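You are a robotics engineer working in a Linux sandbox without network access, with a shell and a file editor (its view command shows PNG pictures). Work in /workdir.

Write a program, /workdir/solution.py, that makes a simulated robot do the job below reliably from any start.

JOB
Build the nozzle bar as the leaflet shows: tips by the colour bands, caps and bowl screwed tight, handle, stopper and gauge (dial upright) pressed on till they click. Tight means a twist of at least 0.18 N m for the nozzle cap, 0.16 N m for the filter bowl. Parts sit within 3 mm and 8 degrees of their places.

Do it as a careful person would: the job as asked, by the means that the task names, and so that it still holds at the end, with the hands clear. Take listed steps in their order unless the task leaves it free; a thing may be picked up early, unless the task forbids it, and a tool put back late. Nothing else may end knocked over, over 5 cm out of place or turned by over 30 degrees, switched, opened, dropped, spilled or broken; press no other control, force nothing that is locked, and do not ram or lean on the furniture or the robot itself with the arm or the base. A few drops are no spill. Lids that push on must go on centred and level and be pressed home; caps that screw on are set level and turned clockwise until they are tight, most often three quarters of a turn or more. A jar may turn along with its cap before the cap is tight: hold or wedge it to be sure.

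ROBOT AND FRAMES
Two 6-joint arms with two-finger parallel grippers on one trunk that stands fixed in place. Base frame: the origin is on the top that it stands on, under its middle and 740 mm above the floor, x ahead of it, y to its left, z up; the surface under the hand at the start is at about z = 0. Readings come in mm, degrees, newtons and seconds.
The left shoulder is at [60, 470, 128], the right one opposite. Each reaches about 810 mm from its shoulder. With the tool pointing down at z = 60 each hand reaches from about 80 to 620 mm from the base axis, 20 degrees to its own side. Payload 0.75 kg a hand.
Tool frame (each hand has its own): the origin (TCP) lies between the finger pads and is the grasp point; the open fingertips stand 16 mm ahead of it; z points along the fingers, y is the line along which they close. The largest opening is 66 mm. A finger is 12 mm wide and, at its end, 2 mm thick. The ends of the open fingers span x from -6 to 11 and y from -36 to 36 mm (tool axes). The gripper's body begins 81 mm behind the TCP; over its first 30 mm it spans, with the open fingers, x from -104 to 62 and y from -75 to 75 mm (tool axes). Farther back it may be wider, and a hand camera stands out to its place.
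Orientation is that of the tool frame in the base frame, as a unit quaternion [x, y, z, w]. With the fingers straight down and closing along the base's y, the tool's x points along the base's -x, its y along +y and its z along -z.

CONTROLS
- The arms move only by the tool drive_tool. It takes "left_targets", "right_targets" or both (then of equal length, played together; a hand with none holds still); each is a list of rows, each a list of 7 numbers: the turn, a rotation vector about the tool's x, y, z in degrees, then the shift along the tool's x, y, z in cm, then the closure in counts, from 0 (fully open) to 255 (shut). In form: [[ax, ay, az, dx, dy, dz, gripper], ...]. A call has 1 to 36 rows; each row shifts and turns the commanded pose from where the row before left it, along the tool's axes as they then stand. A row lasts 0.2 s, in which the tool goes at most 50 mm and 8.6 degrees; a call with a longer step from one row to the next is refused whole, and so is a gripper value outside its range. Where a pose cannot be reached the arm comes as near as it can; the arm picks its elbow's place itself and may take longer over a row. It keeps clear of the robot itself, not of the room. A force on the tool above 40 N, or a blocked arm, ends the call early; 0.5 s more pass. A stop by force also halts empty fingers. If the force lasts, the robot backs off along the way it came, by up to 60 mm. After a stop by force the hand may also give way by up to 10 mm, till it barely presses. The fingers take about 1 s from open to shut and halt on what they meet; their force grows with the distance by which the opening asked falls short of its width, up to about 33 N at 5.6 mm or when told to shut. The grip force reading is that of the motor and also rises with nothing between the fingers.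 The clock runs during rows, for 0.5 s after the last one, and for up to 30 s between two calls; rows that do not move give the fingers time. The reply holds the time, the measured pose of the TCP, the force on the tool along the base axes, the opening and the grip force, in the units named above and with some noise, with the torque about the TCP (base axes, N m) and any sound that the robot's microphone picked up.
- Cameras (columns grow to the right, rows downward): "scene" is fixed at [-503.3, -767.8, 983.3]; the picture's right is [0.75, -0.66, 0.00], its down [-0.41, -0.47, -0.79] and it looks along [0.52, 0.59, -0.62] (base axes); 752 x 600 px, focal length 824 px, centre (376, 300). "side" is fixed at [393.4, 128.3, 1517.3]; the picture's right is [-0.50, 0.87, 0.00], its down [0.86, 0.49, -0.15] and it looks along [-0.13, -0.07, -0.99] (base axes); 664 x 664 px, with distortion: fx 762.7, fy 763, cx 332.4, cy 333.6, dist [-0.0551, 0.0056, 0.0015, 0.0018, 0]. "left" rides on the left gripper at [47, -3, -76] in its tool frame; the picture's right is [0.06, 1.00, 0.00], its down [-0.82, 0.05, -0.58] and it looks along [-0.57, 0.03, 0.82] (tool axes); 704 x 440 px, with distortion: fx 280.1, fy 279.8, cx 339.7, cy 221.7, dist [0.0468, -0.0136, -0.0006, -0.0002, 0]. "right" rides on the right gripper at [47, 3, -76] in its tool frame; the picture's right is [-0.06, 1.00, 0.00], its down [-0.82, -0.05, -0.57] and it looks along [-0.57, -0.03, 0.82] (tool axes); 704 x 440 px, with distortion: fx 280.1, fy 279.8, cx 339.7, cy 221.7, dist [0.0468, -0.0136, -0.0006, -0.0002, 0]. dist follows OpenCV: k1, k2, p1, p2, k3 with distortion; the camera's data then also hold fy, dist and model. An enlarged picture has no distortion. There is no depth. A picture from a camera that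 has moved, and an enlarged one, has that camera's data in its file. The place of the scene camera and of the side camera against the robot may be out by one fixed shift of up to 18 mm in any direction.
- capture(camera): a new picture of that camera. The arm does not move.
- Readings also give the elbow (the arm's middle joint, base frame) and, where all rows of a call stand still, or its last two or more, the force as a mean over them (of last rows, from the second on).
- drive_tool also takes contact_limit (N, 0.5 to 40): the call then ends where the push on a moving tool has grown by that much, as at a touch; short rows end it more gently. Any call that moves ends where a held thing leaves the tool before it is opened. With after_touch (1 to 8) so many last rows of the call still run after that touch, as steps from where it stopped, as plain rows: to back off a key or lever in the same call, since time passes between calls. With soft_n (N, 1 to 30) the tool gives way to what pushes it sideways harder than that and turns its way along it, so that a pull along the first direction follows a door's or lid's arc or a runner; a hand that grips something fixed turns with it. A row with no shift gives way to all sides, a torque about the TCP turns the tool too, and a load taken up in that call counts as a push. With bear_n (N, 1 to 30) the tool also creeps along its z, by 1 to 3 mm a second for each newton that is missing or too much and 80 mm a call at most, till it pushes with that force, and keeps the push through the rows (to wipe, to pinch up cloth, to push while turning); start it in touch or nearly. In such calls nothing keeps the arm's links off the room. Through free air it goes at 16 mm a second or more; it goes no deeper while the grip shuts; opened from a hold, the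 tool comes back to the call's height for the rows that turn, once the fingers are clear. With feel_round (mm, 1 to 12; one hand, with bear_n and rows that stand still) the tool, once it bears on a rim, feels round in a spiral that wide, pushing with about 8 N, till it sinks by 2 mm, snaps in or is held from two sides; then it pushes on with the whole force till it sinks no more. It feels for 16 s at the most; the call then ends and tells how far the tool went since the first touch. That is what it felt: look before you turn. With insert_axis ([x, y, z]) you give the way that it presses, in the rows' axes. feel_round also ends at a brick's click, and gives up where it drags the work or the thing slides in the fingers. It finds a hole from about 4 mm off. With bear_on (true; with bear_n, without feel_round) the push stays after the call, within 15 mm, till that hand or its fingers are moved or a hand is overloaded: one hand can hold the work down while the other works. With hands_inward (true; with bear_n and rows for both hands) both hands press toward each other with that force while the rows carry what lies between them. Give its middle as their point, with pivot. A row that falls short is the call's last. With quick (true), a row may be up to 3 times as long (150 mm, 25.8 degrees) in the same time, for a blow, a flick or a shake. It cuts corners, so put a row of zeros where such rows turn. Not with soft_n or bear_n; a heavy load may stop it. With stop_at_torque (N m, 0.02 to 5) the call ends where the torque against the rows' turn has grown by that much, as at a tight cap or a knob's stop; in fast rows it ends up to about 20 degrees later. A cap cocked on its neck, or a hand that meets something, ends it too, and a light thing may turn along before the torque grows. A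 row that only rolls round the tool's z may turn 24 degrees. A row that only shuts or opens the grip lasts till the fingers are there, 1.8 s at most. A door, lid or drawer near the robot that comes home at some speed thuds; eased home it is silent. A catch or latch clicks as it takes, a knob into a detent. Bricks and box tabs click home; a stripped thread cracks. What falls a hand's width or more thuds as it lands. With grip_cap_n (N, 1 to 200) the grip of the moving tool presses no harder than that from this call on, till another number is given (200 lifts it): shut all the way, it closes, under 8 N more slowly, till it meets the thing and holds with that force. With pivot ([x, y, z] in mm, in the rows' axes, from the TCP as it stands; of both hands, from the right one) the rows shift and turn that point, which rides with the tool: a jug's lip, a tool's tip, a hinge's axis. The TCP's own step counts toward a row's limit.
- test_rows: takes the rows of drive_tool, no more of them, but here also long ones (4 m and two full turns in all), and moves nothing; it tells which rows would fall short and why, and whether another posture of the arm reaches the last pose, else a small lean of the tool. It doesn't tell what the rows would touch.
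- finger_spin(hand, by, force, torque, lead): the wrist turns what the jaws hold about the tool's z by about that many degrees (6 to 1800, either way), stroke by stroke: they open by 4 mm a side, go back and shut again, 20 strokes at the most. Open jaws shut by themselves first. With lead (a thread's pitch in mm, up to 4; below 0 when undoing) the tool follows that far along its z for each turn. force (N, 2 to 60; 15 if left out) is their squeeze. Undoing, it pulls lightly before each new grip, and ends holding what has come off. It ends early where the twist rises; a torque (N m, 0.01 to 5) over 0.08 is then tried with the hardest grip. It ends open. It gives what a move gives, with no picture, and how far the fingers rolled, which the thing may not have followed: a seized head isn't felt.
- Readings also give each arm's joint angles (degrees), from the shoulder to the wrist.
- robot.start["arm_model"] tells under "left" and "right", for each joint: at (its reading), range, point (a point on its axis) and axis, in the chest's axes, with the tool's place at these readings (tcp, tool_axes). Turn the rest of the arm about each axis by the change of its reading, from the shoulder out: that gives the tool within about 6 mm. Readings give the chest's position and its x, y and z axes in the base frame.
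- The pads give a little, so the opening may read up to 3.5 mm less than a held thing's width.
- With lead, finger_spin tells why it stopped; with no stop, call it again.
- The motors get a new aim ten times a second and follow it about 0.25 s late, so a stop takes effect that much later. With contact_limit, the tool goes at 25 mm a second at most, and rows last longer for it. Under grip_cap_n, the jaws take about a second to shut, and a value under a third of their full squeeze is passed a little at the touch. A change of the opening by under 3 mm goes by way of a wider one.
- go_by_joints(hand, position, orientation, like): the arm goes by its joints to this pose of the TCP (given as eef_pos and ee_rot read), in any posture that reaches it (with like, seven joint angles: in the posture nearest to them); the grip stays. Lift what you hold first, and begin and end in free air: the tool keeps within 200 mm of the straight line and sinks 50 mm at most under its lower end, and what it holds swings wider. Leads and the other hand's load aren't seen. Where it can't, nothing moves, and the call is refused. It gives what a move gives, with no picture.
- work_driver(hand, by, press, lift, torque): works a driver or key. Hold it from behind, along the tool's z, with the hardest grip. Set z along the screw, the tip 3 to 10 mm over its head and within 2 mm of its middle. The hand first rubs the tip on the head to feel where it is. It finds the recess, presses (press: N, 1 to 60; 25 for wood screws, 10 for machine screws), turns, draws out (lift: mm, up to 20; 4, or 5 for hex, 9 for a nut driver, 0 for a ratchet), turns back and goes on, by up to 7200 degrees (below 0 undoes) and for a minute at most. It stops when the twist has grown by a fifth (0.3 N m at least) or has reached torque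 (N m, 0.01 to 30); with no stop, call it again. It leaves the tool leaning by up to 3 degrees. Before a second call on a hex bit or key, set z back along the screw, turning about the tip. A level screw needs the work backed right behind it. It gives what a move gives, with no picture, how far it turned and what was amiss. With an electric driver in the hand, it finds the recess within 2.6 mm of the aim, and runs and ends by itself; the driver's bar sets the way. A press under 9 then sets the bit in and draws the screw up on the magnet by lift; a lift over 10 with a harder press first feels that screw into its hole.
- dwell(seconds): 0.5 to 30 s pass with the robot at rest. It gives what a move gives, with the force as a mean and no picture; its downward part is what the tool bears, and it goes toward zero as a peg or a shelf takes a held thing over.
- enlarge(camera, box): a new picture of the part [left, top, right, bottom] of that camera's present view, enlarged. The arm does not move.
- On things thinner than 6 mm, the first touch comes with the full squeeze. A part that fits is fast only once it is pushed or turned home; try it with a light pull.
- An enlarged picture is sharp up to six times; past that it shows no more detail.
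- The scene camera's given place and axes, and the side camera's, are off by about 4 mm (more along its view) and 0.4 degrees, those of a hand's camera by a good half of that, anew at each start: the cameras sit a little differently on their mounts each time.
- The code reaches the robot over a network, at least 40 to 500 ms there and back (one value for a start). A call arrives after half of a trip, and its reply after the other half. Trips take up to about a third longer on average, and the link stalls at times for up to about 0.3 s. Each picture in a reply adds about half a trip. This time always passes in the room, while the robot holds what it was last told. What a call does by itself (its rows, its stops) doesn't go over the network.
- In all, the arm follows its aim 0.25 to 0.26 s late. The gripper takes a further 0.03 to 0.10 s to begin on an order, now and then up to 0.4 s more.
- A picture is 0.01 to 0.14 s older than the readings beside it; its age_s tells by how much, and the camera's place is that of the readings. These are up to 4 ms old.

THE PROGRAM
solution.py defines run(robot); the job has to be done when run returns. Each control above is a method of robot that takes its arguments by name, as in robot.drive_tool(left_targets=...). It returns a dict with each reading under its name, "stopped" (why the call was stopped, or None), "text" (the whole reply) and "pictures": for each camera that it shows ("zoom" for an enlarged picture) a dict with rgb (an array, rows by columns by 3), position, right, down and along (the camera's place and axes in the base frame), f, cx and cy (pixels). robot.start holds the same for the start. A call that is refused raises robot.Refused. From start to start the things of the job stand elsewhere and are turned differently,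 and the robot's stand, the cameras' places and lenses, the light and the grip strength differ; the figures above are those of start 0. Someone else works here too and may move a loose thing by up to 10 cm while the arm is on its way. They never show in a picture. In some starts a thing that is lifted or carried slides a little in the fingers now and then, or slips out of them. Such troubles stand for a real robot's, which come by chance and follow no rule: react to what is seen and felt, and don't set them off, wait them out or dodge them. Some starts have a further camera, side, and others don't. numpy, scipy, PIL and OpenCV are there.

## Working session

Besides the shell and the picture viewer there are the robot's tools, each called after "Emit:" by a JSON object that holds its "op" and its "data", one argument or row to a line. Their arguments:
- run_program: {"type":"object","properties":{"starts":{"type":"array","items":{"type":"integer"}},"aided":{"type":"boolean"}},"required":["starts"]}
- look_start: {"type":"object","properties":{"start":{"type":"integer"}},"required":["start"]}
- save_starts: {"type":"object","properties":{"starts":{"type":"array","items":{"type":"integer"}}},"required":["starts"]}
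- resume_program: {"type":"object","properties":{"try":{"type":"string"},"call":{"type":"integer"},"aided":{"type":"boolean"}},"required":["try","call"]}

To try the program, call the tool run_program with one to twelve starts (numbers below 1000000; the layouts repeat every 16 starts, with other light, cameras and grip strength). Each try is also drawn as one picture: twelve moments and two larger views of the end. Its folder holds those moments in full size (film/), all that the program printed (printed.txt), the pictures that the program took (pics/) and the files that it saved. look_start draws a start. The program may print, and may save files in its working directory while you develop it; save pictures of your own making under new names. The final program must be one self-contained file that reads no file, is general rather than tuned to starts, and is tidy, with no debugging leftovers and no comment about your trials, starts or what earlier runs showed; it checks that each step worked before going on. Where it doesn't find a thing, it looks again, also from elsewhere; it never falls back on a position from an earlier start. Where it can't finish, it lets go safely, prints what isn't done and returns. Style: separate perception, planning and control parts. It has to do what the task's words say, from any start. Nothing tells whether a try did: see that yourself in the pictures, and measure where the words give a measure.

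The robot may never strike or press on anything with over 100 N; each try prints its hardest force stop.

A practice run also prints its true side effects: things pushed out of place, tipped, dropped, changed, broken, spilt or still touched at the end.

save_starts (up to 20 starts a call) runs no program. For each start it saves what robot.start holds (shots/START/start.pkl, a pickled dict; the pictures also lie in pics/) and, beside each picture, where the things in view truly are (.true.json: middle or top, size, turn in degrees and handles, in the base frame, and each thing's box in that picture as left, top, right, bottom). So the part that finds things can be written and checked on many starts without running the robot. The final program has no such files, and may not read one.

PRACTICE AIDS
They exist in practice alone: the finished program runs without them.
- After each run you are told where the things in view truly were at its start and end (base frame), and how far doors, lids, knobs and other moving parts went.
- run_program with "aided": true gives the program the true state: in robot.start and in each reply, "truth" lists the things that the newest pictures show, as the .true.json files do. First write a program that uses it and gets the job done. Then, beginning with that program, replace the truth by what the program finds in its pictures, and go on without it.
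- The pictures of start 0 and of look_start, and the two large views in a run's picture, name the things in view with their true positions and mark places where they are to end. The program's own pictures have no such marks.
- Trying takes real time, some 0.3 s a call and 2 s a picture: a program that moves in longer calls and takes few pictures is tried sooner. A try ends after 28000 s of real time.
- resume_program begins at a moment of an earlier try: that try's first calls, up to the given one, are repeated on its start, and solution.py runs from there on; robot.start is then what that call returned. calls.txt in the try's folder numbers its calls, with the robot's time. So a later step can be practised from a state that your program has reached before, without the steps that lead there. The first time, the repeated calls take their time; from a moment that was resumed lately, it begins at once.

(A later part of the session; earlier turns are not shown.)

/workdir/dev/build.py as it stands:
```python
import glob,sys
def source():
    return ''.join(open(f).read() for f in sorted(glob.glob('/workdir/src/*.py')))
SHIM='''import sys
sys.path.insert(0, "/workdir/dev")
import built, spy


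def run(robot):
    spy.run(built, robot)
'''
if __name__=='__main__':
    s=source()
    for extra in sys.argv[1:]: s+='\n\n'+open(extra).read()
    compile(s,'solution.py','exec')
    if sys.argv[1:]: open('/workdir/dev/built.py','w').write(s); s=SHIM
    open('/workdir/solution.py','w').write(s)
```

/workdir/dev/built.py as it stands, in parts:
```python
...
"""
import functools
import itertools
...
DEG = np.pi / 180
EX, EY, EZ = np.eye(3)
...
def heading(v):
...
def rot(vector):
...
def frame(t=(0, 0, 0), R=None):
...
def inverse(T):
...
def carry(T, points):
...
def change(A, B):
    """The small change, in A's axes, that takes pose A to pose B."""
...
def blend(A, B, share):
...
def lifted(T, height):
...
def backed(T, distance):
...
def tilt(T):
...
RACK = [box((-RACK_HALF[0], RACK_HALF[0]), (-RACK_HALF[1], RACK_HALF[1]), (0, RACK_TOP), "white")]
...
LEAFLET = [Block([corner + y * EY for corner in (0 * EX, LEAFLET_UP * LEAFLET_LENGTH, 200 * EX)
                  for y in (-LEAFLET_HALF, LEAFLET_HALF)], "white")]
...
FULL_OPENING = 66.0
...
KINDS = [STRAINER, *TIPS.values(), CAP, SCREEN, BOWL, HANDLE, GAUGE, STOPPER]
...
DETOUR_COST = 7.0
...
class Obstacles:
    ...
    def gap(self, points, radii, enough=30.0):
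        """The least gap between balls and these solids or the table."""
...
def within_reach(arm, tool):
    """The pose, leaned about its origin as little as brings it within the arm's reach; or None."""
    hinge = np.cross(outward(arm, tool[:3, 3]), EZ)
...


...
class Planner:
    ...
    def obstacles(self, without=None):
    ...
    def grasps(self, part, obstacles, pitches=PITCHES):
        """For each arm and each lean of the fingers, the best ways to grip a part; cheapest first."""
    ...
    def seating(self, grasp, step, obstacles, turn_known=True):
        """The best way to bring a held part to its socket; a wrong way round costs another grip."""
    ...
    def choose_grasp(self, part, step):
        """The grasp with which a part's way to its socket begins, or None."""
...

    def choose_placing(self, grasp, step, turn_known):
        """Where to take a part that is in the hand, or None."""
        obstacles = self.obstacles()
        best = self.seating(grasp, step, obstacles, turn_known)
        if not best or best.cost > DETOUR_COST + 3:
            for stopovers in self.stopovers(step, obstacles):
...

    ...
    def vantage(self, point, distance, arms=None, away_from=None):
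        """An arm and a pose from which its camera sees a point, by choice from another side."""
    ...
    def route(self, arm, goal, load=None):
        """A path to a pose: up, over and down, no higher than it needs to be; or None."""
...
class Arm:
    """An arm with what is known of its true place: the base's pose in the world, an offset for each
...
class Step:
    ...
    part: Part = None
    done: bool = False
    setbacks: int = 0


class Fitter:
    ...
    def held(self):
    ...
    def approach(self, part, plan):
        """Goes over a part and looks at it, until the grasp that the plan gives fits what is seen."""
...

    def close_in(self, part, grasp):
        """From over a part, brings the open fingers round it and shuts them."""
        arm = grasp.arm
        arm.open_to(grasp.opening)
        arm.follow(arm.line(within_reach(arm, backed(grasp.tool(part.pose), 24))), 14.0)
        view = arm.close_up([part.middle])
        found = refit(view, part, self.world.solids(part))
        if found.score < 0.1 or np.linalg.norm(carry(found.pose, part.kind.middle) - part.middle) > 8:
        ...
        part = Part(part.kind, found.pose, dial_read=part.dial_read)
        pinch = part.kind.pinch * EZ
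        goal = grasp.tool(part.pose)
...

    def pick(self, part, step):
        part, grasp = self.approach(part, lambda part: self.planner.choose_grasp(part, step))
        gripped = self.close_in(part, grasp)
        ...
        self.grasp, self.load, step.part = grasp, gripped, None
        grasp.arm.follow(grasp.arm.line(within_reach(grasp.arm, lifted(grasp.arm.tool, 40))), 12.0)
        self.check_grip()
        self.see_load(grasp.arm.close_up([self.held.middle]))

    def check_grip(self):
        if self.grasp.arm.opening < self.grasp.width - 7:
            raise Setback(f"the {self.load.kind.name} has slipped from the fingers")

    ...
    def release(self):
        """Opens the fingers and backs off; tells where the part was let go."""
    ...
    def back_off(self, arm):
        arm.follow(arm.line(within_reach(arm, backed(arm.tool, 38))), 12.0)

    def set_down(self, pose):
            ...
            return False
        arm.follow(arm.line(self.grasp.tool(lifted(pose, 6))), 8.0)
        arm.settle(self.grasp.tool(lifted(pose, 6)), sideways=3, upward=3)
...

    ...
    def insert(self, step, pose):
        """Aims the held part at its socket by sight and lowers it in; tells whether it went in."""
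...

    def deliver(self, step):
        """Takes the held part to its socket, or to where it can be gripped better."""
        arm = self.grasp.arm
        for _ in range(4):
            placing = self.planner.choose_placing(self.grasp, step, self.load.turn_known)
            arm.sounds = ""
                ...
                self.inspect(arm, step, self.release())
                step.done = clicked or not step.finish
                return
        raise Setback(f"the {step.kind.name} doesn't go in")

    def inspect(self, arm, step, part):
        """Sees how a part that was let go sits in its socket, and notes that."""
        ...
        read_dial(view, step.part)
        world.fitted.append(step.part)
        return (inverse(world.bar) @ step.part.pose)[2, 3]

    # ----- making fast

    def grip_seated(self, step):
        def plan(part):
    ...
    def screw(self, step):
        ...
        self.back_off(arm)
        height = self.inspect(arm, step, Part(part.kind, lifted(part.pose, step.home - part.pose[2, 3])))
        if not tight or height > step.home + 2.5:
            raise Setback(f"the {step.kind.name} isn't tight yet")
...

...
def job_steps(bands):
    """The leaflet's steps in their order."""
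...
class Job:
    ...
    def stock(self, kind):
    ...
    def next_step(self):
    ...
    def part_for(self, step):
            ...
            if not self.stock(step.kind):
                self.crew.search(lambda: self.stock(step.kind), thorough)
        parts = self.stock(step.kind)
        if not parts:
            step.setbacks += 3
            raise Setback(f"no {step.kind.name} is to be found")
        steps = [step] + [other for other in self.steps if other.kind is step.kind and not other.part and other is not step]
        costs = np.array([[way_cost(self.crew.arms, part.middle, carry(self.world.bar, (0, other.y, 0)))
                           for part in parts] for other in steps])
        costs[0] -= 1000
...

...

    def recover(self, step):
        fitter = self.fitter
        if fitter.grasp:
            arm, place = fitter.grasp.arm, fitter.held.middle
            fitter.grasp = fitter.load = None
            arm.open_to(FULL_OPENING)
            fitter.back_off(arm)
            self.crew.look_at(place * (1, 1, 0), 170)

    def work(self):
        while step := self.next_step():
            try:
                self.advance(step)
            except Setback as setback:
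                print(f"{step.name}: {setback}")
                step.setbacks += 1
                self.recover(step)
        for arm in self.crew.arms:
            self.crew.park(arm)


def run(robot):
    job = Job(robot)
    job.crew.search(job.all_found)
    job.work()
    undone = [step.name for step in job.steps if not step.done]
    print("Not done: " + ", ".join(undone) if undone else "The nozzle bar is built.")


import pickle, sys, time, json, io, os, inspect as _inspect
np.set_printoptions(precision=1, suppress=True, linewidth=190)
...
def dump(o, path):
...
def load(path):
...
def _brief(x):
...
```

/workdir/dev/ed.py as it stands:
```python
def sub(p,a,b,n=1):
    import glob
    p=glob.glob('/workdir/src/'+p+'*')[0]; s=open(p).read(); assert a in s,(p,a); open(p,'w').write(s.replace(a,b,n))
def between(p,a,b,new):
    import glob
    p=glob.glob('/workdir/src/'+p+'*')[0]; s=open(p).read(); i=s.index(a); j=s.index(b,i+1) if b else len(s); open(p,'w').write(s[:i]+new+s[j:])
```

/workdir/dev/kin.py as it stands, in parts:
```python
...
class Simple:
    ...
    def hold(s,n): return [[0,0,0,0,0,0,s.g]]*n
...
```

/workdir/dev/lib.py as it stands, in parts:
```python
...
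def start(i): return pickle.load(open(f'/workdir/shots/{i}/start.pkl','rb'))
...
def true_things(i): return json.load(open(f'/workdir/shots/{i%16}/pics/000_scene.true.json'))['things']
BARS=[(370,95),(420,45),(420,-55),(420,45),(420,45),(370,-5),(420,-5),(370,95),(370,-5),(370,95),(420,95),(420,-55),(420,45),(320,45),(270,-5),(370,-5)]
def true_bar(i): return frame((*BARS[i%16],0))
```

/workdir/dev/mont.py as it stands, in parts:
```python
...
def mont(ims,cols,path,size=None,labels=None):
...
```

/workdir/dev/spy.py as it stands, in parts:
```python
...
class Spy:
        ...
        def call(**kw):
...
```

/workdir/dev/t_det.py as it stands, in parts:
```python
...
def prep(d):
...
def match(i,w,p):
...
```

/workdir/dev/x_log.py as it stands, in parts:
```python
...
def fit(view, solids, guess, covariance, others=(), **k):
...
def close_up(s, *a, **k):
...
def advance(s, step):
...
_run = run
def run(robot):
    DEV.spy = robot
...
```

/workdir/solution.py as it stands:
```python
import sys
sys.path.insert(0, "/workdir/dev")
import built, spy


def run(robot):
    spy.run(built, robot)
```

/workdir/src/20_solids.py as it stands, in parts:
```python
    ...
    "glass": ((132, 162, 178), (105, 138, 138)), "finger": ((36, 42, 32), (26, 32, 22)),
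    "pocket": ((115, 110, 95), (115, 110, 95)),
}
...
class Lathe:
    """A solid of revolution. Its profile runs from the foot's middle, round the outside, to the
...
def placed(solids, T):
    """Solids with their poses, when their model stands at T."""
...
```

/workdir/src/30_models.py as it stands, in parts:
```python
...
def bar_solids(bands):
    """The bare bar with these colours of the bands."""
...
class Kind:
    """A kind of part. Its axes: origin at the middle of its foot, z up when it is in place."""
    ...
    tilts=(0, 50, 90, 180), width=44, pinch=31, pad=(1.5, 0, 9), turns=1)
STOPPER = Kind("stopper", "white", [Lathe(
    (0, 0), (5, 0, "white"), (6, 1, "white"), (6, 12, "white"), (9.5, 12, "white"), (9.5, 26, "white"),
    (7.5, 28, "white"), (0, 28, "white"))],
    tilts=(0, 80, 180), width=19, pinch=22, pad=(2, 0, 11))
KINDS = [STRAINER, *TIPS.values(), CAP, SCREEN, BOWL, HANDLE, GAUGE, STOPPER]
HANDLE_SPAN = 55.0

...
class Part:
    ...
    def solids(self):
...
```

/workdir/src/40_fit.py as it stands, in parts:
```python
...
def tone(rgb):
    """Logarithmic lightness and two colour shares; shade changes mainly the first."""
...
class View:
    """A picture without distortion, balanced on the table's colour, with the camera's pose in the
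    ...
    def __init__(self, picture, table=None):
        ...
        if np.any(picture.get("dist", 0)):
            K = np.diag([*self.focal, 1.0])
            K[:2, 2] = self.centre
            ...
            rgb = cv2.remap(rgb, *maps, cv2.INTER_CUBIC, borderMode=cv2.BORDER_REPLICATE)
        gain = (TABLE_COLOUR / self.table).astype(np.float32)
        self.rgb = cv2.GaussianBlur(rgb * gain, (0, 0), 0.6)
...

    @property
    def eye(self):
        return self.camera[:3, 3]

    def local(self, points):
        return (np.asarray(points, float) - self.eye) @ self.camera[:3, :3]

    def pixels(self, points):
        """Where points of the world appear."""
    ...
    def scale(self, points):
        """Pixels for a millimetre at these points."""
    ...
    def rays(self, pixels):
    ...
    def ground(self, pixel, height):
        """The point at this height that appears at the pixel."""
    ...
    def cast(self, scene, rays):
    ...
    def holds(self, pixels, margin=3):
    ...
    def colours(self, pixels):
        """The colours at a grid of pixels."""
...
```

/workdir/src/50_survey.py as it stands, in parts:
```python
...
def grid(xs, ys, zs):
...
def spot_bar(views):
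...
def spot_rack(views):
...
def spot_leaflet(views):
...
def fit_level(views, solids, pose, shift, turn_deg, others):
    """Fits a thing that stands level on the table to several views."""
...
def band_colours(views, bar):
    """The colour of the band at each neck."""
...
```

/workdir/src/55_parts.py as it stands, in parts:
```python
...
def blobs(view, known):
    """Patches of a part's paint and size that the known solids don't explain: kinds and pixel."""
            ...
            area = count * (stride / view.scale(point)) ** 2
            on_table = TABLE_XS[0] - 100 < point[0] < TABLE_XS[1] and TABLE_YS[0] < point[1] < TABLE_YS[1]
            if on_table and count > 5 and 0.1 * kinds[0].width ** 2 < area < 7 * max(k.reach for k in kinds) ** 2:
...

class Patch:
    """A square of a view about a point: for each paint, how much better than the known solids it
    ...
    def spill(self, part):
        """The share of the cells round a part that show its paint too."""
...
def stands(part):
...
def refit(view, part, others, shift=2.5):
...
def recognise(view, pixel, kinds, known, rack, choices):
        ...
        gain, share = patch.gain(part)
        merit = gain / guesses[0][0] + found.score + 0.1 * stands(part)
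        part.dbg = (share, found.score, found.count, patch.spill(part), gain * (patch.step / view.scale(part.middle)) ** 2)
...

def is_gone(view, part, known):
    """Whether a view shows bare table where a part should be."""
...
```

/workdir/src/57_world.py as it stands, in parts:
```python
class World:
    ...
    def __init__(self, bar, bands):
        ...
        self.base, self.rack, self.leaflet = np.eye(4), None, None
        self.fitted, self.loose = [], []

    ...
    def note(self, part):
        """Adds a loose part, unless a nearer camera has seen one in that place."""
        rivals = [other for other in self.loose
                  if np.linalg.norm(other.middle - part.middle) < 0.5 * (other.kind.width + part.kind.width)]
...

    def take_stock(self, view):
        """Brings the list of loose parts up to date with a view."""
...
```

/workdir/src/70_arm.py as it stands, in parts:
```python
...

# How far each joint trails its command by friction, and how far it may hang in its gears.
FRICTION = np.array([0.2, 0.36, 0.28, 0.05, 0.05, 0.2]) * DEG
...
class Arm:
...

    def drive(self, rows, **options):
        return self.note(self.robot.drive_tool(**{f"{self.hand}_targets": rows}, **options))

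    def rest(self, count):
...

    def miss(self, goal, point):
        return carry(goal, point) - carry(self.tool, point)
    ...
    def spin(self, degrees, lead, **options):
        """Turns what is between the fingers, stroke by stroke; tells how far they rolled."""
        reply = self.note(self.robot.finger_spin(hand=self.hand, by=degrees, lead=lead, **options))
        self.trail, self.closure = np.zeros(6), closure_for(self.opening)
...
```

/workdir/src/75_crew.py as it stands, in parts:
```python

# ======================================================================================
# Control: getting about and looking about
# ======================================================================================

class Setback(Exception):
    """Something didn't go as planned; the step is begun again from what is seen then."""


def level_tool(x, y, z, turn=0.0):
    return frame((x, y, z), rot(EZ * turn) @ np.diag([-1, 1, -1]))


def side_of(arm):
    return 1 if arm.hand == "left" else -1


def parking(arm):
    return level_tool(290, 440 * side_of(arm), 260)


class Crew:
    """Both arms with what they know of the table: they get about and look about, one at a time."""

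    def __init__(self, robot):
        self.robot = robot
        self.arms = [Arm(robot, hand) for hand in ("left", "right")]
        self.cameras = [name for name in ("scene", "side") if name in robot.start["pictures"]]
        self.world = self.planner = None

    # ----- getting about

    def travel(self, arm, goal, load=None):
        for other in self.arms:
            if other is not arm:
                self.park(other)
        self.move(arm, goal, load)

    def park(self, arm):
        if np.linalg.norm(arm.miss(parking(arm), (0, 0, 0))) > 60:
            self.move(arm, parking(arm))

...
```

```bash
cd /workdir/dev && cat > t_det2.py <<'EOF'
from t_det import *
rows=pickle.load(open('det.pkl','rb'))
for k in KINDS:
    g=np.array([(r[8],*r[9:]) for r in rows if r[3] and r[2]==k.name and r[5]<450])
    if len(g): print(k.name,len(g),'err/share/score/count/spill min',g.min(0)[:5],'med',np.median(g,0)[:5],'max',g.max(0)[:5])
ims=[];labs=[]
for d in sorted(glob.glob('../runs/01[56]_*')):
    data=[load(f) for f in sorted(glob.glob(d+'/f*stock.pkl'))]; i=int(d.split('start')[1]); base=data[0][0].bar@inverse(true_bar(i))
    for r in rows:
        if r[0]==i and r[5]<400 and (r[2]=='stopper' and r[10]>.39 or r[2]=='filter bowl' and r[5]<300):
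            v=data[r[1]][1]; p=carry(base,r[4]); c=v.pixels(p); h=(28 if r[2]=='stopper' else 50)*v.scale(p)
            g=np.stack(np.meshgrid(np.linspace(-h,h,200),np.linspace(-h,h,200)),-1)+c
            ims.append(np.clip(v.colours(g),0,255).astype(np.uint8)); labs.append('%d %d t%.0f %.2f %.2f'%(i,r[1],r[6],r[9],r[10]))
mont(ims,9,'../pics/s.png',labels=labs)
EOF
python3 t_det2.py
```

```text
strainer 87 err/share/score/count/spill min [ 0.12  0.3   0.35 39.    0.  ] med [ 1.37  0.62  0.63 67.    0.  ] max [ 6.77  0.73  0.81 85.    0.11]
blue tip 49 err/share/score/count/spill min [ 0.61  0.7   0.31 35.    0.  ] med [ 2.1   0.89  0.53 77.    0.  ] max [  9.21   0.95   0.73 100.     0.05]
yellow tip 40 err/share/score/count/spill min [ 0.51  0.3   0.3  19.    0.  ] med [ 1.95  0.88  0.51 62.5   0.  ] max [ 5.42  0.95  0.68 86.    0.1 ]
nozzle cap 89 err/share/score/count/spill min [ 0.18  0.35  0.42 23.    0.  ] med [ 1.88  0.76  0.74 89.    0.  ] max [  5.61   0.86   0.82 121.     0.11]
filter screen 21 err/share/score/count/spill min [ 0.43  0.34  0.38 28.    0.  ] med [ 1.53  0.52  0.53 75.    0.  ] max [  3.67   0.98   0.66 111.     0.  ]
filter bowl 11 err/share/score/count/spill min [ 0.76  0.3   0.34 26.    0.  ] med [ 1.69  0.32  0.56 47.    0.  ] max [  8.37   0.39   0.61 104.     0.  ]
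valve handle 31 err/share/score/count/spill min [ 0.47  0.42  0.47 22.    0.  ] med [ 1.78  0.86  0.69 45.    0.  ] max [ 7.47  0.95  0.85 61.    0.  ]
pressure gauge 27 err/share/score/count/spill min [ 0.4   0.37  0.35 42.    0.  ] med [ 1.53  0.64  0.5  81.    0.03] max [  3.22   0.77   0.63 119.     0.3 ]
```

View /workdir/pics/s.png

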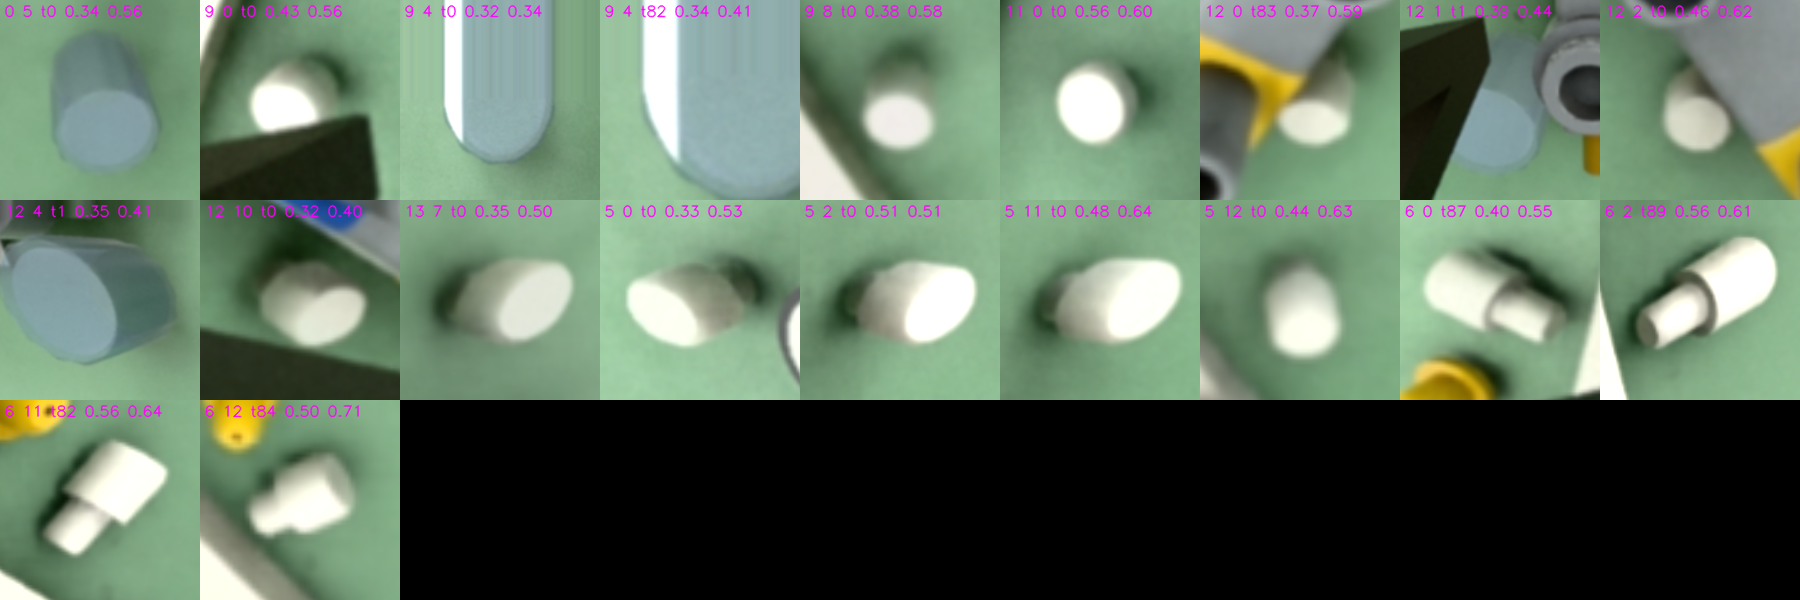

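```bash
cd /workdir && python3 - <<'EOF'
import sys; sys.path.insert(0,'/workdir/dev')
from ed import *
sub('20','"pocket": (','"plug": ((245, 248, 235), (140, 150, 128)), "pocket": (')
between('30','STOPPER = Kind(','KINDS =','''STOPPER = Kind("stopper", "white", [Lathe(
    (0, 0), (5, 0, "plug"), (6, 1, "plug"), (6, 12, "plug"), (9.5, 12, "plug"), (9.5, 26, "plug"),
    (7.5, 28, "plug"), (0, 28, "plug"))],
    tilts=(0, 90, 180), width=19, pinch=22, pad=(2, 0, 11))
STOPPER_POCKET = frame((0, STOPPER_POCKET_Y, STOPPER.pocket))
''')
between('40','            K = np.diag([*self.focal','        gain = (','''            K = np.array([[self.focal[0], 0, self.centre[0]], [0, self.focal[1], self.centre[1]], [0, 0, 1]])
            zoom = 1 + max(picture["dist"][0], 0)
            self.focal *= zoom
            maps = cv2.initUndistortRectifyMap(K, np.array(picture["dist"], float), None, K * (zoom, zoom, 1),
                                               rgb.shape[1::-1], cv2.CV_32FC1)
            rgb = cv2.remap(rgb, *maps, cv2.INTER_CUBIC, borderMode=cv2.BORDER_REPLICATE)
''')
between('55','            on_table = TABLE_XS','class Patch','''            on_table = TABLE_XS[0] < point[0] < TABLE_XS[1] and TABLE_YS[0] < point[1] < TABLE_YS[1]
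            if (on_table and view.scale(point) > 0.5 and count > 5
                    and 0.1 * kinds[0].width ** 2 < area < 7 * max(kind.reach for kind in kinds) ** 2):
                yield kinds, pixel


''')
between('55','        merit = gain /','def is_gone','''        merit = gain / guesses[0][0] + found.score + 0.2 * stands(part)
        if share > 0.2 and found.score > 0.27 and found.count >= 20 and patch.spill(part) < 0.2 and merit > best[0]:
            best = (merit, part)
    return best[1]


def pocket_is_filled(view, rack, known):
    """Whether the stopper, which is as white as the rack, covers its pocket; None if that isn't seen."""
    middle = rack @ frame((0, STOPPER_POCKET_Y, RACK_TOP))
    hole, rim = carry(middle, grid((-3, 0, 3), (-3, 0, 3), [0])), carry(middle, grid((-18, 18), (-15, 0, 15), [0]))
    pixels = view.pixels(hole)
    depths = view.cast(known, view.rays(pixels))[0] - np.linalg.norm(hole - view.eye, axis=1)
    if not view.holds(pixels, 15).all() or depths.min() < -3 or view.scale(hole[0]) < 0.75:
        return None
    inside, outside = (tone(view.colours(view.pixels(points)[None]))[0] for points in (hole, rim))
    if np.abs(inside[:, 1:]).max() > 0.2:
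        return None
    return bool(np.quantile(inside[:, 0], 0.2) > np.quantile(outside[:, 0], 0.7) - 0.45)


''')
between('57','    def take_stock',None,'''    def in_pocket(self, part):
        return part.kind is STOPPER and np.linalg.norm(change(self.rack @ STOPPER_POCKET, part.pose)[:3]) < 8

    def take_stock(self, view):
        """Brings the list of loose parts up to date with a view."""
        fixed = self.solids(loose=False)
        self.loose = [part for part in self.loose if not is_gone(view, part, fixed)]
        filled = pocket_is_filled(view, self.rack, fixed)
        if filled is not None:
            self.loose = [part for part in self.loose if not self.in_pocket(part)]
            self.loose += [Part(STOPPER, self.rack @ STOPPER_POCKET, 0)] if filled else []
        for kinds, pixel in blobs(view, fixed):
            if not any(part.kind in kinds and part.seen_from < np.linalg.norm(part.middle - view.eye) + 20
                       and np.linalg.norm(view.ground(pixel, part.middle[2]) - part.middle) < part.kind.reach
                       for part in self.loose):
                others = [entry for part in self.loose if part.kind not in kinds for entry in part.solids]
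                part = recognise(view, pixel, kinds, fixed + others, self.rack, choices=2)
                if part:
                    self.note(part)
''')
EOF
cat > dev/t_stock.py <<'EOF'
from t_det import *
for d in sorted(glob.glob('../runs/01[56]_*')):
    i,w,views=prep(d); t0=time.time(); P=[]
    for v in views:
        w.take_stock(v); f=pocket_is_filled(v,w.rack,w.solids(loose=False)); P.append('-' if f is None else 'FT'[f])
    out=[];seen=[]
    for p in w.loose:
        m,t=match(i,w,p); seen.append(t)
        if p.kind is TIPS['red'] and np.hypot(*(m[:2]-np.add(BARS[i%16],(-125,70))))<10: continue
        if not t or abs(t['tilt']-tilt(p.pose)/DEG)>8 or np.linalg.norm(m-t['centre'])>5: out.append('%s %s %s t%.0f d%.0f'%('ERR' if t else 'extra',p.kind.name,m.round(),tilt(p.pose)/DEG,p.seen_from))
    print(i,'%.0fs'%(time.time()-t0),''.join(P),out,'MISSING',[(t['name'],t['centre']) for t in true_things(i) if t not in seen],flush=True)
EOF
cd dev; python3 t_stock.py
```

```text
0 10s --T-------T---- ['extra stopper [244.  45.  20.] t0 d0', 'extra filter screen [ 598. -404.   12.] t91 d437'] MISSING []
9 13s --F------------- ['extra stopper [293. 131.  13.] t0 d253'] MISSING []
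11 10s --F--------F---- ['extra stopper [354.  35.  13.] t0 d227'] MISSING []
12 12s --F--------F---- ['extra stopper [451.  -9.  14.] t0 d260'] MISSING []
13 9s --F-------F---- ['extra stopper [ 90. -15.  14.] t0 d326'] MISSING []
14 9s --T--------T--- ['ERR filter bowl [379. 394.  30.] t0 d274', 'extra stopper [144. -55.  20.] t0 d0'] MISSING []
5 13s --F--------FF--- ['extra stopper [187. -24.  14.] t0 d300', 'extra nozzle cap [-16. -61.  12.] t0 d412', 'extra filter screen [ 603. -493.   13.] t90 d467'] MISSING []
6 10s --F-----FF------ ['extra stopper [245. -54.   9.] t91 d284'] MISSING []
```

```bash
cd /workdir/dev && cat > t_worlds.py <<'EOF'
from t_det import *
for d in sorted(glob.glob('../runs/01[56]_*')):
    i,w,views=prep(d)
    for v in views: w.take_stock(v)
    job=load(glob.glob(d+'/ck*.pkl')[0])
    dump((w,job.crew.arms),f'world{i}.pkl')
EOF
python3 t_worlds.py; cat > t_plan2.py <<'EOF'
from lib import *
for i in map(int,sys.argv[1:]):
    w,arms=load(f'world{i}.pkl'); pl=Planner(w,arms); steps=list(itertools.chain(*job_steps(w.bands)))
    for p in w.loose:
        if tilt(p.pose)>.3 and p.kind is not SCREEN:
            step=[s for s in steps if s.kind is p.kind][0]
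            gs=pl.grasps(p,pl.obstacles(p)); print(i,_brief(p),len(gs),[_brief(g) for g in gs[:8]])
            t=time.time(); g=pl.choose_grasp(p,step); print('   ',_brief(g),g and _brief(pl.choose_placing(g,step,True)),time.time()-t)
EOF
python3 t_plan2.py 9 14 11 13 6
```

```text
Traceback (most recent call last):
  File "/workdir/dev/t_plan2.py", line 7, in <module>
    gs=pl.grasps(p,pl.obstacles(p)); print(i,_brief(p),len(gs),[_brief(g) for g in gs[:8]])
                                             ^^^^^^
NameError: name '_brief' is not defined
```

```bash
cd /workdir/dev && echo 'brief=_brief' >> lib.py && sed -i 's/_brief/brief/g' t_plan2.py && python3 t_plan2.py 9 14 11 13 6
```

```text
9 pressure gauge@[204.22 102.34   1.77] t49.5 y162.3 351 ['G(left lean4 w44 o59 c2.7)', 'G(left lean4 w44 o59 c3.0)', 'G(left lean11 w44 o59 c3.0)', 'G(left lean3 w44 o59 c3.1)', 'G(left lean11 w44 o59 c3.2)', 'G(left lean18 w44 o59 c3.3)', 'G(left lean3 w44 o59 c3.3)', 'G(left lean18 w44 o59 c3.4)']
    G(left lean25 w44 o59 c3.6) P(True [355. -80.  56.] t0.0 y-64.8 c5.9) 0.7662410736083984
14 pressure gauge@[223.35 -78.43   2.08] t49.4 y178.7 341 ['G(right lean4 w44 o59 c2.3)', 'G(right lean11 w44 o59 c2.7)', 'G(left lean4 w44 o59 c2.7)', 'G(left lean11 w44 o59 c3.0)', 'G(right lean18 w44 o59 c3.0)', 'G(right lean3 w44 o59 c3.1)', 'G(right lean3 w44 o59 c3.1)', 'G(left lean11 w44 o59 c3.2)']
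    G(right lean4 w44 o59 c2.3) P(True [ 260. -185.   56.] t0.0 y0.0 c1.3) 0.366286039352417
11 yellow tip@[265.17  86.72  11.66] t102.7 y-4.1 38 ['G(left lean58 w13 o28 c7.1)', 'G(left lean51 w13 o28 c7.2)', 'G(right lean58 w13 o28 c7.4)', 'G(left lean58 w13 o28 c7.4)', 'G(left lean65 w13 o28 c7.5)', 'G(left lean65 w13 o28 c7.6)', 'G(right lean65 w13 o28 c7.7)', 'G(left lean72 w13 o28 c7.8)']
    G(left lean51 w13 o28 c7.2) P(True [425. -20.  80.] t0.0 y6.1 c2.6) 0.2021923065185547
13 yellow tip@[148.03 176.41  10.68] t103.1 y1.9 33 ['G(left lean58 w13 o28 c7.0)', 'G(left lean65 w13 o28 c7.3)', 'G(left lean51 w13 o28 c7.4)', 'G(left lean58 w13 o28 c7.6)', 'G(left lean72 w13 o28 c7.7)', 'G(left lean65 w13 o28 c7.8)', 'G(left lean79 w13 o28 c8.0)', 'G(left lean72 w13 o28 c8.0)']
    G(left lean51 w13 o28 c7.4) P(True [320.  95.  80.] t0.0 y4.6 c2.6) 0.16616344451904297
6 stopper@[254.23 -43.92   9.29] t90.7 y-0.4 80 ['G(right lean46 w19 o34 c6.0)', 'G(left lean46 w19 o34 c6.2)', 'G(left lean46 w19 o34 c6.3)', 'G(right lean39 w19 o34 c6.3)', 'G(right lean53 w19 o34 c6.3)', 'G(left lean53 w19 o34 c6.4)', 'G(left lean53 w19 o34 c6.5)', 'G(right lean60 w19 o34 c6.6)']
    G(right lean39 w19 o34 c6.3) P(True [ 415. -235.   56.] t0.0 y167.4 c2.2) 0.2730557918548584
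```

```bash
cd /workdir && python3 - <<'EOF'
import sys; sys.path.insert(0,'/workdir/dev')
from ed import *
sub('57','self.fitted, self.loose = [], []','self.fitted, self.loose, self.mirages = [], [], []')
sub('57','''        """Adds a loose part, unless a nearer camera has seen one in that place."""
''','''        """Adds a loose part, unless a nearer camera has seen one in that place, or twice none."""
        if sum(other.kind is part.kind and np.linalg.norm(other.middle - part.middle) < 40
               for other in self.mirages) > 1:
            return
''')
sub('65','''    """The pose, leaned about its origin as little as brings it within the arm's reach; or None."""''','''    """The pose, leaned about its origin as little as brings it within the arm's reach; or None."""''')
sub('70','''# How far each joint trails''','''class Setback(Exception):
    """Something didn't go as planned; the step is begun again from what is seen then."""


# How far each joint trails''')
sub('70','''    def drive(self, rows, **options):
        return self.note(self.robot.drive_tool(**{f"{self.hand}_targets": rows}, **options))
''','''    def call(self, control, **arguments):
        try:
            return self.note(control(**arguments))
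        except self.robot.Refused as refusal:
            raise Setback(str(refusal)) from refusal

    def drive(self, rows, **options):
        return self.call(self.robot.drive_tool, **{f"{self.hand}_targets": rows}, **options)
''')
sub('70','self.note(self.robot.finger_spin(hand=self.hand, by=degrees, lead=lead, **options))','self.call(self.robot.finger_spin, hand=self.hand, by=degrees, lead=lead, **options)')
sub('70','''    def miss(self, goal, point):''','''    def glide(self, goal, stride):
        """Goes straight to a pose, leaning the tool if it is out of reach otherwise."""
        goal = within_reach(self, goal)
        if goal is None:
            raise Setback("a pose is out of reach")
        return self.follow(self.line(goal), stride)

    def swing_to(self, goal):
        """Goes to a pose by the joints, high over the table."""
        self.follow(np.linspace(self.angles, self.angles_for(goal), 8)[1:])

    def miss(self, goal, point):''')
open('/workdir/src/75_crew.py','w').write('''

# ======================================================================================
# Control: getting about and looking about
# ======================================================================================

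def side_of(arm):
    return 1 if arm.hand == "left" else -1


def own_side(arm, x, y, z, turn_deg=0):
    """A pose with the fingers straight down, given for the left arm and mirrored for the right."""
    return frame((x, y * side_of(arm), z), rot(EZ * turn_deg * DEG * side_of(arm)) @ np.diag([-1, 1, -1]))


def parking(arm):
    return own_side(arm, 290, 440, 260)


class Crew:
    """Both arms with what they know of the table: they get about and look about, one at a time."""

    def __init__(self, robot):
        self.robot = robot
        self.arms = [Arm(robot, hand) for hand in ("left", "right")]
        self.cameras = [name for name in ("scene", "side") if name in robot.start["pictures"]]
        self.world = self.planner = None

    # ----- getting about

    def travel(self, arm, goal, load=None):
        for other in self.arms:
            if other is not arm:
                self.park(other)
        self.move(arm, goal, load)

    def park(self, arm):
        if np.linalg.norm(arm.miss(parking(arm), (0, 0, 0))) > 60:
            self.move(arm, parking(arm))

    def move(self, arm, goal, load=None):
        goal = within_reach(arm, goal)
        path = None if goal is None else self.planner.route(arm, goal, load)
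        if path is None:
            raise Setback("no clear way for the arm")
        stopped = arm.follow(path)
        if stopped:
            raise Setback(stopped)

    # ----- the survey

    def fixed_views(self):
        return [View(self.robot.capture(camera=name)["pictures"][name]) for name in self.cameras]

    def survey(self):
        """Finds the bar, the rack and the leaflet, and calibrates both arms on the bar."""
        for arm in self.arms:
            arm.swing_to(parking(arm))
            arm.find_mount()
        views = self.fixed_views()
        guess = spot_bar(views)
        views += [self.first_sight(arm, guess) for arm in self.arms]
        world = self.world
        world.rack, world.leaflet = self.along_bar(spot_rack(views)), spot_leaflet(views)
        views = []
        for arm in self.arms:
            for y, z, turn in ((110, 170, -60), (200, 160, 90)):
                self.travel(arm, world.bar @ own_side(arm, -20, y, z, turn))
                views.append(self.calibrated_picture(arm))
        bar = placed(world.bar_model, world.bar)
        world.base = blend(*(arm.base for arm in self.arms), 0.5)
        world.rack = fit_level(views, RACK, self.along_bar(spot_rack(views)), 5, 1, bar)
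        world.leaflet = fit_level(views, LEAFLET, world.leaflet, 15, 4, bar)
        for view in views:
            world.take_stock(view)

    def along_bar(self, pose):
        """The pose, turned so that its y points the same way as the bar's."""
        return pose @ frame(R=rot(EZ * np.pi * (pose[:3, 1] @ self.world.bar[:3, 1] < 0)))

    def first_sight(self, arm, guess):
        """Looks for the bar from high up, near a guess and anywhere else, and calibrates on it."""
        for x, y, turn in ((220, 200, -10), (160, 300, -35), (300, 330, -60)):
            arm.swing_to(own_side(arm, x, y, 250, turn))
            view = arm.picture()
            fits = []
            for pose in [self.world.bar] if self.world else (guess, spot_bar([view])):
                bands = self.world.bands if self.world else band_colours([view], pose)
                fits.append(fit(view, bar_solids(bands), pose, arm.uncertainty(pose), passes=4))
            found = max(fits, key=lambda option: option.score * min(option.count, 300))
            if found.score > 0.25:
                if not self.world:
                    if np.linalg.norm(found.pose[:3, 3] - guess[:3, 3]) > 70:
                        guess = frame((*found.pose[:2, 3], 0), rot(EZ * heading(found.pose[:3, 0])))
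                    self.world = World(guess, band_colours([view], found.pose))
                    self.planner = Planner(self.world, self.arms)
                arm.calibrate(self.world.bar, found)
                view.camera = arm.camera
                arm.swing_to(parking(arm))
                return view
        raise Setback("the bar can't be found")

    def calibrated_picture(self, arm):
        """A wide picture; if it shows enough of the bar, the arm is calibrated on it."""
        view = arm.picture()
        found = self.world.fit_bar(view, arm.uncertainty(self.world.bar))
        if found.score > 0.3 and found.count > 150:
            arm.calibrate(self.world.bar, found)
            view.camera = arm.camera
        return view

    # ----- finding parts

    def look_at(self, point, distance, away_from=None):
        """Takes stock about a point, if an arm can look there."""
        arm, tool = self.planner.vantage(np.asarray(point, float), distance, away_from=away_from)
        if arm:
            self.travel(arm, tool)
            arm.open_to(FULL_OPENING)
            self.world.take_stock(self.calibrated_picture(arm))

    def search(self, enough, near=None, thorough=False):
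        """Looks over the table until enough is found; a thorough search looks closer, from two sides."""
        xs, ys = (60, 200, 340, 480, 620), np.arange(540, -541, -180)
        if not thorough:
            xs, ys = (130, 330, 530), (470, 200, -200, -470)
        points = [np.array([x, y, 0.0]) for number, y in enumerate(ys) for x in xs[::1 if number % 2 else -1]]
        if near is not None:
            points.sort(key=lambda point: np.linalg.norm(point - near))
        obstacles = Obstacles(self.world.furniture)
        for away_from in (EX, -EX) if thorough else (None,):
            for point in points:
                if enough():
                    return
                if obstacles.gap(np.array([point + 20 * EZ]), np.zeros(1)) > -15:
                    with contextlib.suppress(Setback):
                        self.look_at(point, 150 if thorough else 200, away_from)

    def examine(self, arm, part):
        """Looks closely at a part that is expected under the hand; what is found takes its place."""
        world = self.world
        view = arm.close_up([part.middle])
        if world.in_pocket(part) and pocket_is_filled(view, world.rack, world.solids(part)) is not False:
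            return part
        world.forget(part)
        kinds = [kind for kind in KINDS if kind.paint == part.kind.paint]
        found = recognise(view, view.pixels(part.middle), kinds, world.solids(), world.rack, choices=4)
        if found:
            read_dial(view, found)
            world.loose.append(found)
        else:
            world.mirages.append(part)
        return found

    def pinpoint(self, arm, part):
        """The pose of a part just under the fingers, as this arm sees it."""
        world = self.world
        view = arm.close_up([part.middle])
        if world.in_pocket(part):
            return fit(view, RACK, world.rack, arm.uncertainty(world.rack), part.solids).pose @ STOPPER_POCKET
        found = refit(view, part, world.solids(part))
        if found.score < 0.15 or np.linalg.norm(carry(found.pose, part.kind.middle) - part.middle) > 8:
            raise Setback(f"the {part.kind.name} has moved")
        return found.pose
''')
sub('00','import functools','import contextlib\nimport functools')
sub('65','''    def choose_placing(self, grasp, step, turn_known):
        """Where to take a part that is in the hand, or None."""
        obstacles = self.obstacles()
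        best = self.seating(grasp, step, obstacles, turn_known)
''','''    def choose_placing(self, grasp, step, turn_known, socket=True):
        """Where to take a part that is in the hand, or None."""
        obstacles = self.obstacles()
        best = self.seating(grasp, step, obstacles, turn_known) if socket else None
''')
between('80','    def close_in','        pinch = part.kind','''    def close_in(self, part, grasp):
        """From over a part, brings the open fingers round it and shuts them."""
        arm = grasp.arm
        arm.open_to(grasp.opening)
        arm.glide(backed(grasp.tool(part.pose), 24), 14.0)
        part = Part(part.kind, self.crew.pinpoint(arm, part), dial_read=part.dial_read)
''')
sub('80','grasp.arm.follow(grasp.arm.line(within_reach(grasp.arm, lifted(grasp.arm.tool, 40))), 12.0)','grasp.arm.glide(lifted(grasp.arm.tool, 40), 12.0)')
sub('80','arm.follow(arm.line(within_reach(arm, backed(arm.tool, 38))), 12.0)','arm.glide(backed(arm.tool, 38), 12.0)')
between('80','        arm.follow(arm.line(self.grasp.tool(lifted(pose, 6)))','        self.check_grip()','''        arm.settle(self.grasp.tool(lifted(pose, 6)), self.grasp.hold[:3, 3], sideways=3, upward=3)
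        arm.glide(self.grasp.tool(lifted(pose, -3.5)), 3.0)
''')
sub('80','''    def check_grip(self):
        if self.grasp.arm.opening < self.grasp.width - 7:
''','''    @property
    def has_load(self):
        return bool(self.load) and self.grasp.arm.opening > self.grasp.width - 7

    def check_grip(self):
        if not self.has_load:
''')
sub('80','''    def deliver(self, step):
        """Takes the held part to its socket, or to where it can be gripped better."""''','''    def deliver(self, step, socket=True):
        """Takes the held part to its socket, or to where it can be gripped better."""''')
sub('80','self.planner.choose_placing(self.grasp, step, self.load.turn_known)','self.planner.choose_placing(self.grasp, step, self.load.turn_known, socket)')
sub('80','''                step.done = clicked or not step.finish
''','''                step.done = clicked if step.finish else self.is_home(step)
''')
sub('80','''        world.fitted.append(step.part)
        return (inverse(world.bar) @ step.part.pose)[2, 3]
''','''        world.fitted.append(step.part)

    def is_home(self, step):
        pose = inverse(self.world.bar) @ step.part.pose
        return pose[2, 3] < step.home + 2.5 and tilt(pose) < 6 * DEG
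''')
sub('80','''        height = self.inspect(arm, step, Part(part.kind, lifted(part.pose, step.home - part.pose[2, 3])))
        if not tight or height > step.home + 2.5:''','''        self.inspect(arm, step, Part(part.kind, lifted(part.pose, step.home - part.pose[2, 3])))
        if not tight or not self.is_home(step):''')
sub('80','''    done: bool = False
''','''    done: bool = False
    last_seen: np.ndarray = None
''')
sub('80','''        part, grasp = self.approach(part, lambda''','''        step.last_seen = part.middle
        part, grasp = self.approach(part, lambda''')
sub('90','self.crew.search(lambda: self.stock(step.kind), thorough)','self.crew.search(lambda: self.stock(step.kind), step.last_seen, thorough)')
sub('90','''            step.setbacks += 3
''','''            step.setbacks += 3
            self.world.mirages.clear()
''')
sub('90','''                           for part in parts] for other in steps])''','''                           + DETOUR_COST * (not stands(part)) for part in parts] for other in steps])''')
between('90','    def recover','def run(','''    def recover(self, step):
        """Puts down what is still held, frees the hands and looks where the part was last."""
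        fitter = self.fitter
        for _ in range(2):
            if fitter.has_load:
                with contextlib.suppress(Setback):
                    fitter.deliver(step, socket=False)
        with contextlib.suppress(Setback):
            if fitter.load:
                step.last_seen = fitter.held.middle
                fitter.release()
            for arm in self.crew.arms:
                if arm.tool[2, 3] < 130:
                    fitter.back_off(arm)
            if step.last_seen is not None and not step.part:
                self.crew.look_at(step.last_seen * (1, 1, 0), 170)

    def work(self):
        while step := self.next_step():
            try:
                self.advance(step)
            except Setback as setback:
                print(f"{step.name}: {setback}")
                step.setbacks += 1
                self.recover(step)
        for arm in self.crew.arms:
            self.crew.park(arm)


''')
EOF
python3 dev/build.py dev/x_log.py
```

```text
(no output)
```

Emit:
{"op": "run_program", "data": {
  "starts": [0,5]
}}

```text
start 0: the program ran to its end; ended at 2238 s after 938 calls; force stops 0; side effects: none; picture: runs/017_start0/film.png
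truly, at the start (base frame, mm): strainer middle [107.0, 161.0, 16.0], turned 35.0 degrees; strainer middle [453.0, 75.0, 16.0], turned 58.0 degrees; strainer middle [138.0, 17.0, 16.0], turned 44.0 degrees; strainer middle [268.0, -390.0, 16.0], turned 162.0 degrees; blue nozzle tip middle [310.0, 233.0, 13.0], turned 104.0 degrees; blue nozzle tip middle [298.0, -90.0, 13.0], turned -14.0 degrees; yellow nozzle tip middle [318.0, 185.0, 13.0], turned 144.0 degrees; yellow nozzle tip middle [185.0, 16.0, 13.0], turned -104.0 degrees; filter screen middle [446.0, 262.0, 29.0], turned -154.0 degrees; nozzle cap middle [219.0, 457.0, 12.0], turned -47.0 degrees; nozzle cap middle [313.0, 363.0, 12.0], turned -160.0 degrees; nozzle cap middle [297.0, -269.0, 12.0], turned 55.0 degrees; nozzle cap middle [147.0, -261.0, 12.0], turned -154.0 degrees; filter bowl middle [405.0, 519.0, 30.0], turned -80.0 degrees; valve handle middle [415.0, -152.0, 8.0], turned 41.0 degrees; pressure gauge middle [323.0, 50.0, 20.0], turned -85.0 degrees
truly, at the end (base frame, mm): strainer middle [369.0, 200.0, 70.0], turned 149.0 degrees; strainer middle [369.0, 131.0, 70.0], turned 67.0 degrees; strainer middle [370.0, 61.0, 70.0], turned 68.0 degrees; strainer middle [370.0, -10.0, 70.0], turned 152.0 degrees; blue nozzle tip middle [369.0, 200.0, 92.0], turned 152.0 degrees; blue nozzle tip middle [298.0, -90.0, 13.0], turned -14.0 degrees; yellow nozzle tip middle [369.0, 130.0, 93.0], turned 137.0 degrees; yellow nozzle tip middle [370.0, 61.0, 92.0], turned -79.0 degrees; filter screen middle [371.0, 340.0, 85.0], turned -156.0 degrees; nozzle cap middle [219.0, 457.0, 12.0], turned -47.0 degrees; nozzle cap middle [370.0, 200.0, 80.0], turned -149.0 degrees; nozzle cap middle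 [297.0, -269.0, 12.0], turned 55.0 degrees; nozzle cap middle [370.0, 60.0, 80.0], turned -175.0 degrees; filter bowl middle [370.0, 340.0, 88.0], turned -100.0 degrees; valve handle middle [370.0, 265.0, 72.0], turned 90.0 degrees; pressure gauge middle [370.0, -80.0, 74.0], turned -89.0 degrees
01:25:54 real 2468 cpu 168 {'drive_tool': '619 1583s sim 1854', 'enlarge': '113 130s sim 0', 'capture': '199 240s sim 0', 'finger_spin': '7 350s sim 384'} strainer 1: the strainer isn't where it was | yellow tip 4: no yellow tip is to be found | yellow tip 4: no yellow tip is to be found | nozzle cap 2: the fingers meet something over the nozzle cap | nozzle cap 2: the fingers meet something over the nozzle cap | nozzle cap 2: the fingers meet something over the nozzle cap | nozzle cap 2: the fingers meet something over the nozzle cap | nozzle cap 2: the fingers meet something over the nozzle cap | nozzle cap 2: the fingers meet something over the nozzle cap | nozzle cap 2: the fingers meet something over the nozzle cap | nozzle cap 2: the fingers meet something over the nozzle cap | Not done: yellow tip 4, nozzle cap 2, nozzle cap 4

start 5: the program ran to its end; ended at 2543 s after 1043 calls; force stops 0; side effects: none; picture: runs/017_start5/film.png
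truly, at the start (base frame, mm): strainer middle [154.0, 159.0, 16.0], turned 98.0 degrees; strainer middle [327.0, 317.0, 16.0], turned -120.0 degrees; strainer middle [186.0, -163.0, 16.0], turned 49.0 degrees; strainer middle [410.0, 10.0, 16.0], turned -6.0 degrees; blue nozzle tip middle [201.0, 180.0, 13.0], turned 101.0 degrees; blue nozzle tip middle [286.0, -148.0, 13.0], turned -12.0 degrees; yellow nozzle tip middle [203.0, 90.0, 13.0], turned -61.0 degrees; yellow nozzle tip middle [179.0, -120.0, 13.0], turned -126.0 degrees; filter screen middle [418.0, 105.0, 29.0], turned 166.0 degrees; nozzle cap middle [67.0, 255.0, 12.0], turned -31.0 degrees; nozzle cap middle [197.0, 357.0, 12.0], turned -28.0 degrees; nozzle cap middle [113.0, -182.0, 12.0], turned -66.0 degrees; nozzle cap middle [389.0, -443.0, 12.0], turned -144.0 degrees; filter bowl middle [475.0, 425.0, 30.0], turned -1.0 degrees; valve handle middle [367.0, -323.0, 8.0], turned 127.0 degrees; pressure gauge middle [245.0, 5.0, 26.0], turned -90.0 degrees
truly, at the end (base frame, mm): strainer middle [370.0, 29.0, 70.0], turned 118.0 degrees; strainer middle [369.0, 101.0, 70.0], turned -120.0 degrees; strainer middle [370.0, -110.0, 70.0], turned 30.0 degrees; strainer middle [369.0, -40.0, 70.0], turned -5.0 degrees; blue nozzle tip middle [370.0, 100.0, 92.0], turned 134.0 degrees; blue nozzle tip middle [369.0, -40.0, 92.0], turned -57.0 degrees; yellow nozzle tip middle [369.0, 30.0, 93.0], turned -47.0 degrees; yellow nozzle tip middle [179.0, -120.0, 13.0], turned -126.0 degrees; filter screen middle [370.0, 239.0, 85.0], turned 173.0 degrees; nozzle cap middle [370.0, 30.0, 83.0], turned -125.0 degrees; nozzle cap middle [370.0, 100.0, 80.0], turned -21.0 degrees; nozzle cap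 middle [370.0, -40.0, 80.0], turned -150.0 degrees; nozzle cap middle [389.0, -443.0, 12.0], turned -144.0 degrees; filter bowl middle [370.0, 240.0, 88.0], turned -46.0 degrees; valve handle middle [306.0, 223.0, 11.0], turned 112.0 degrees; pressure gauge middle [370.0, -180.0, 74.0], turned -90.0 degrees
01:25:55 real 2739 cpu 237 {'drive_tool': '665 1599s sim 2002', 'enlarge': '103 101s sim 0', 'capture': '266 270s sim 0', 'finger_spin': '9 536s sim 541'} blue tip 4: no blue tip is to be found | blue tip 4: no blue tip is to be found | valve handle: the valve handle isn't in its socket | valve handle: the valve handle isn't where it was | valve handle: no way to grip the valve handle | valve handle: the valve handle isn't where it was | valve handle: no valve handle is to be found | Not done: blue tip 4, nozzle cap 4, valve handle
```

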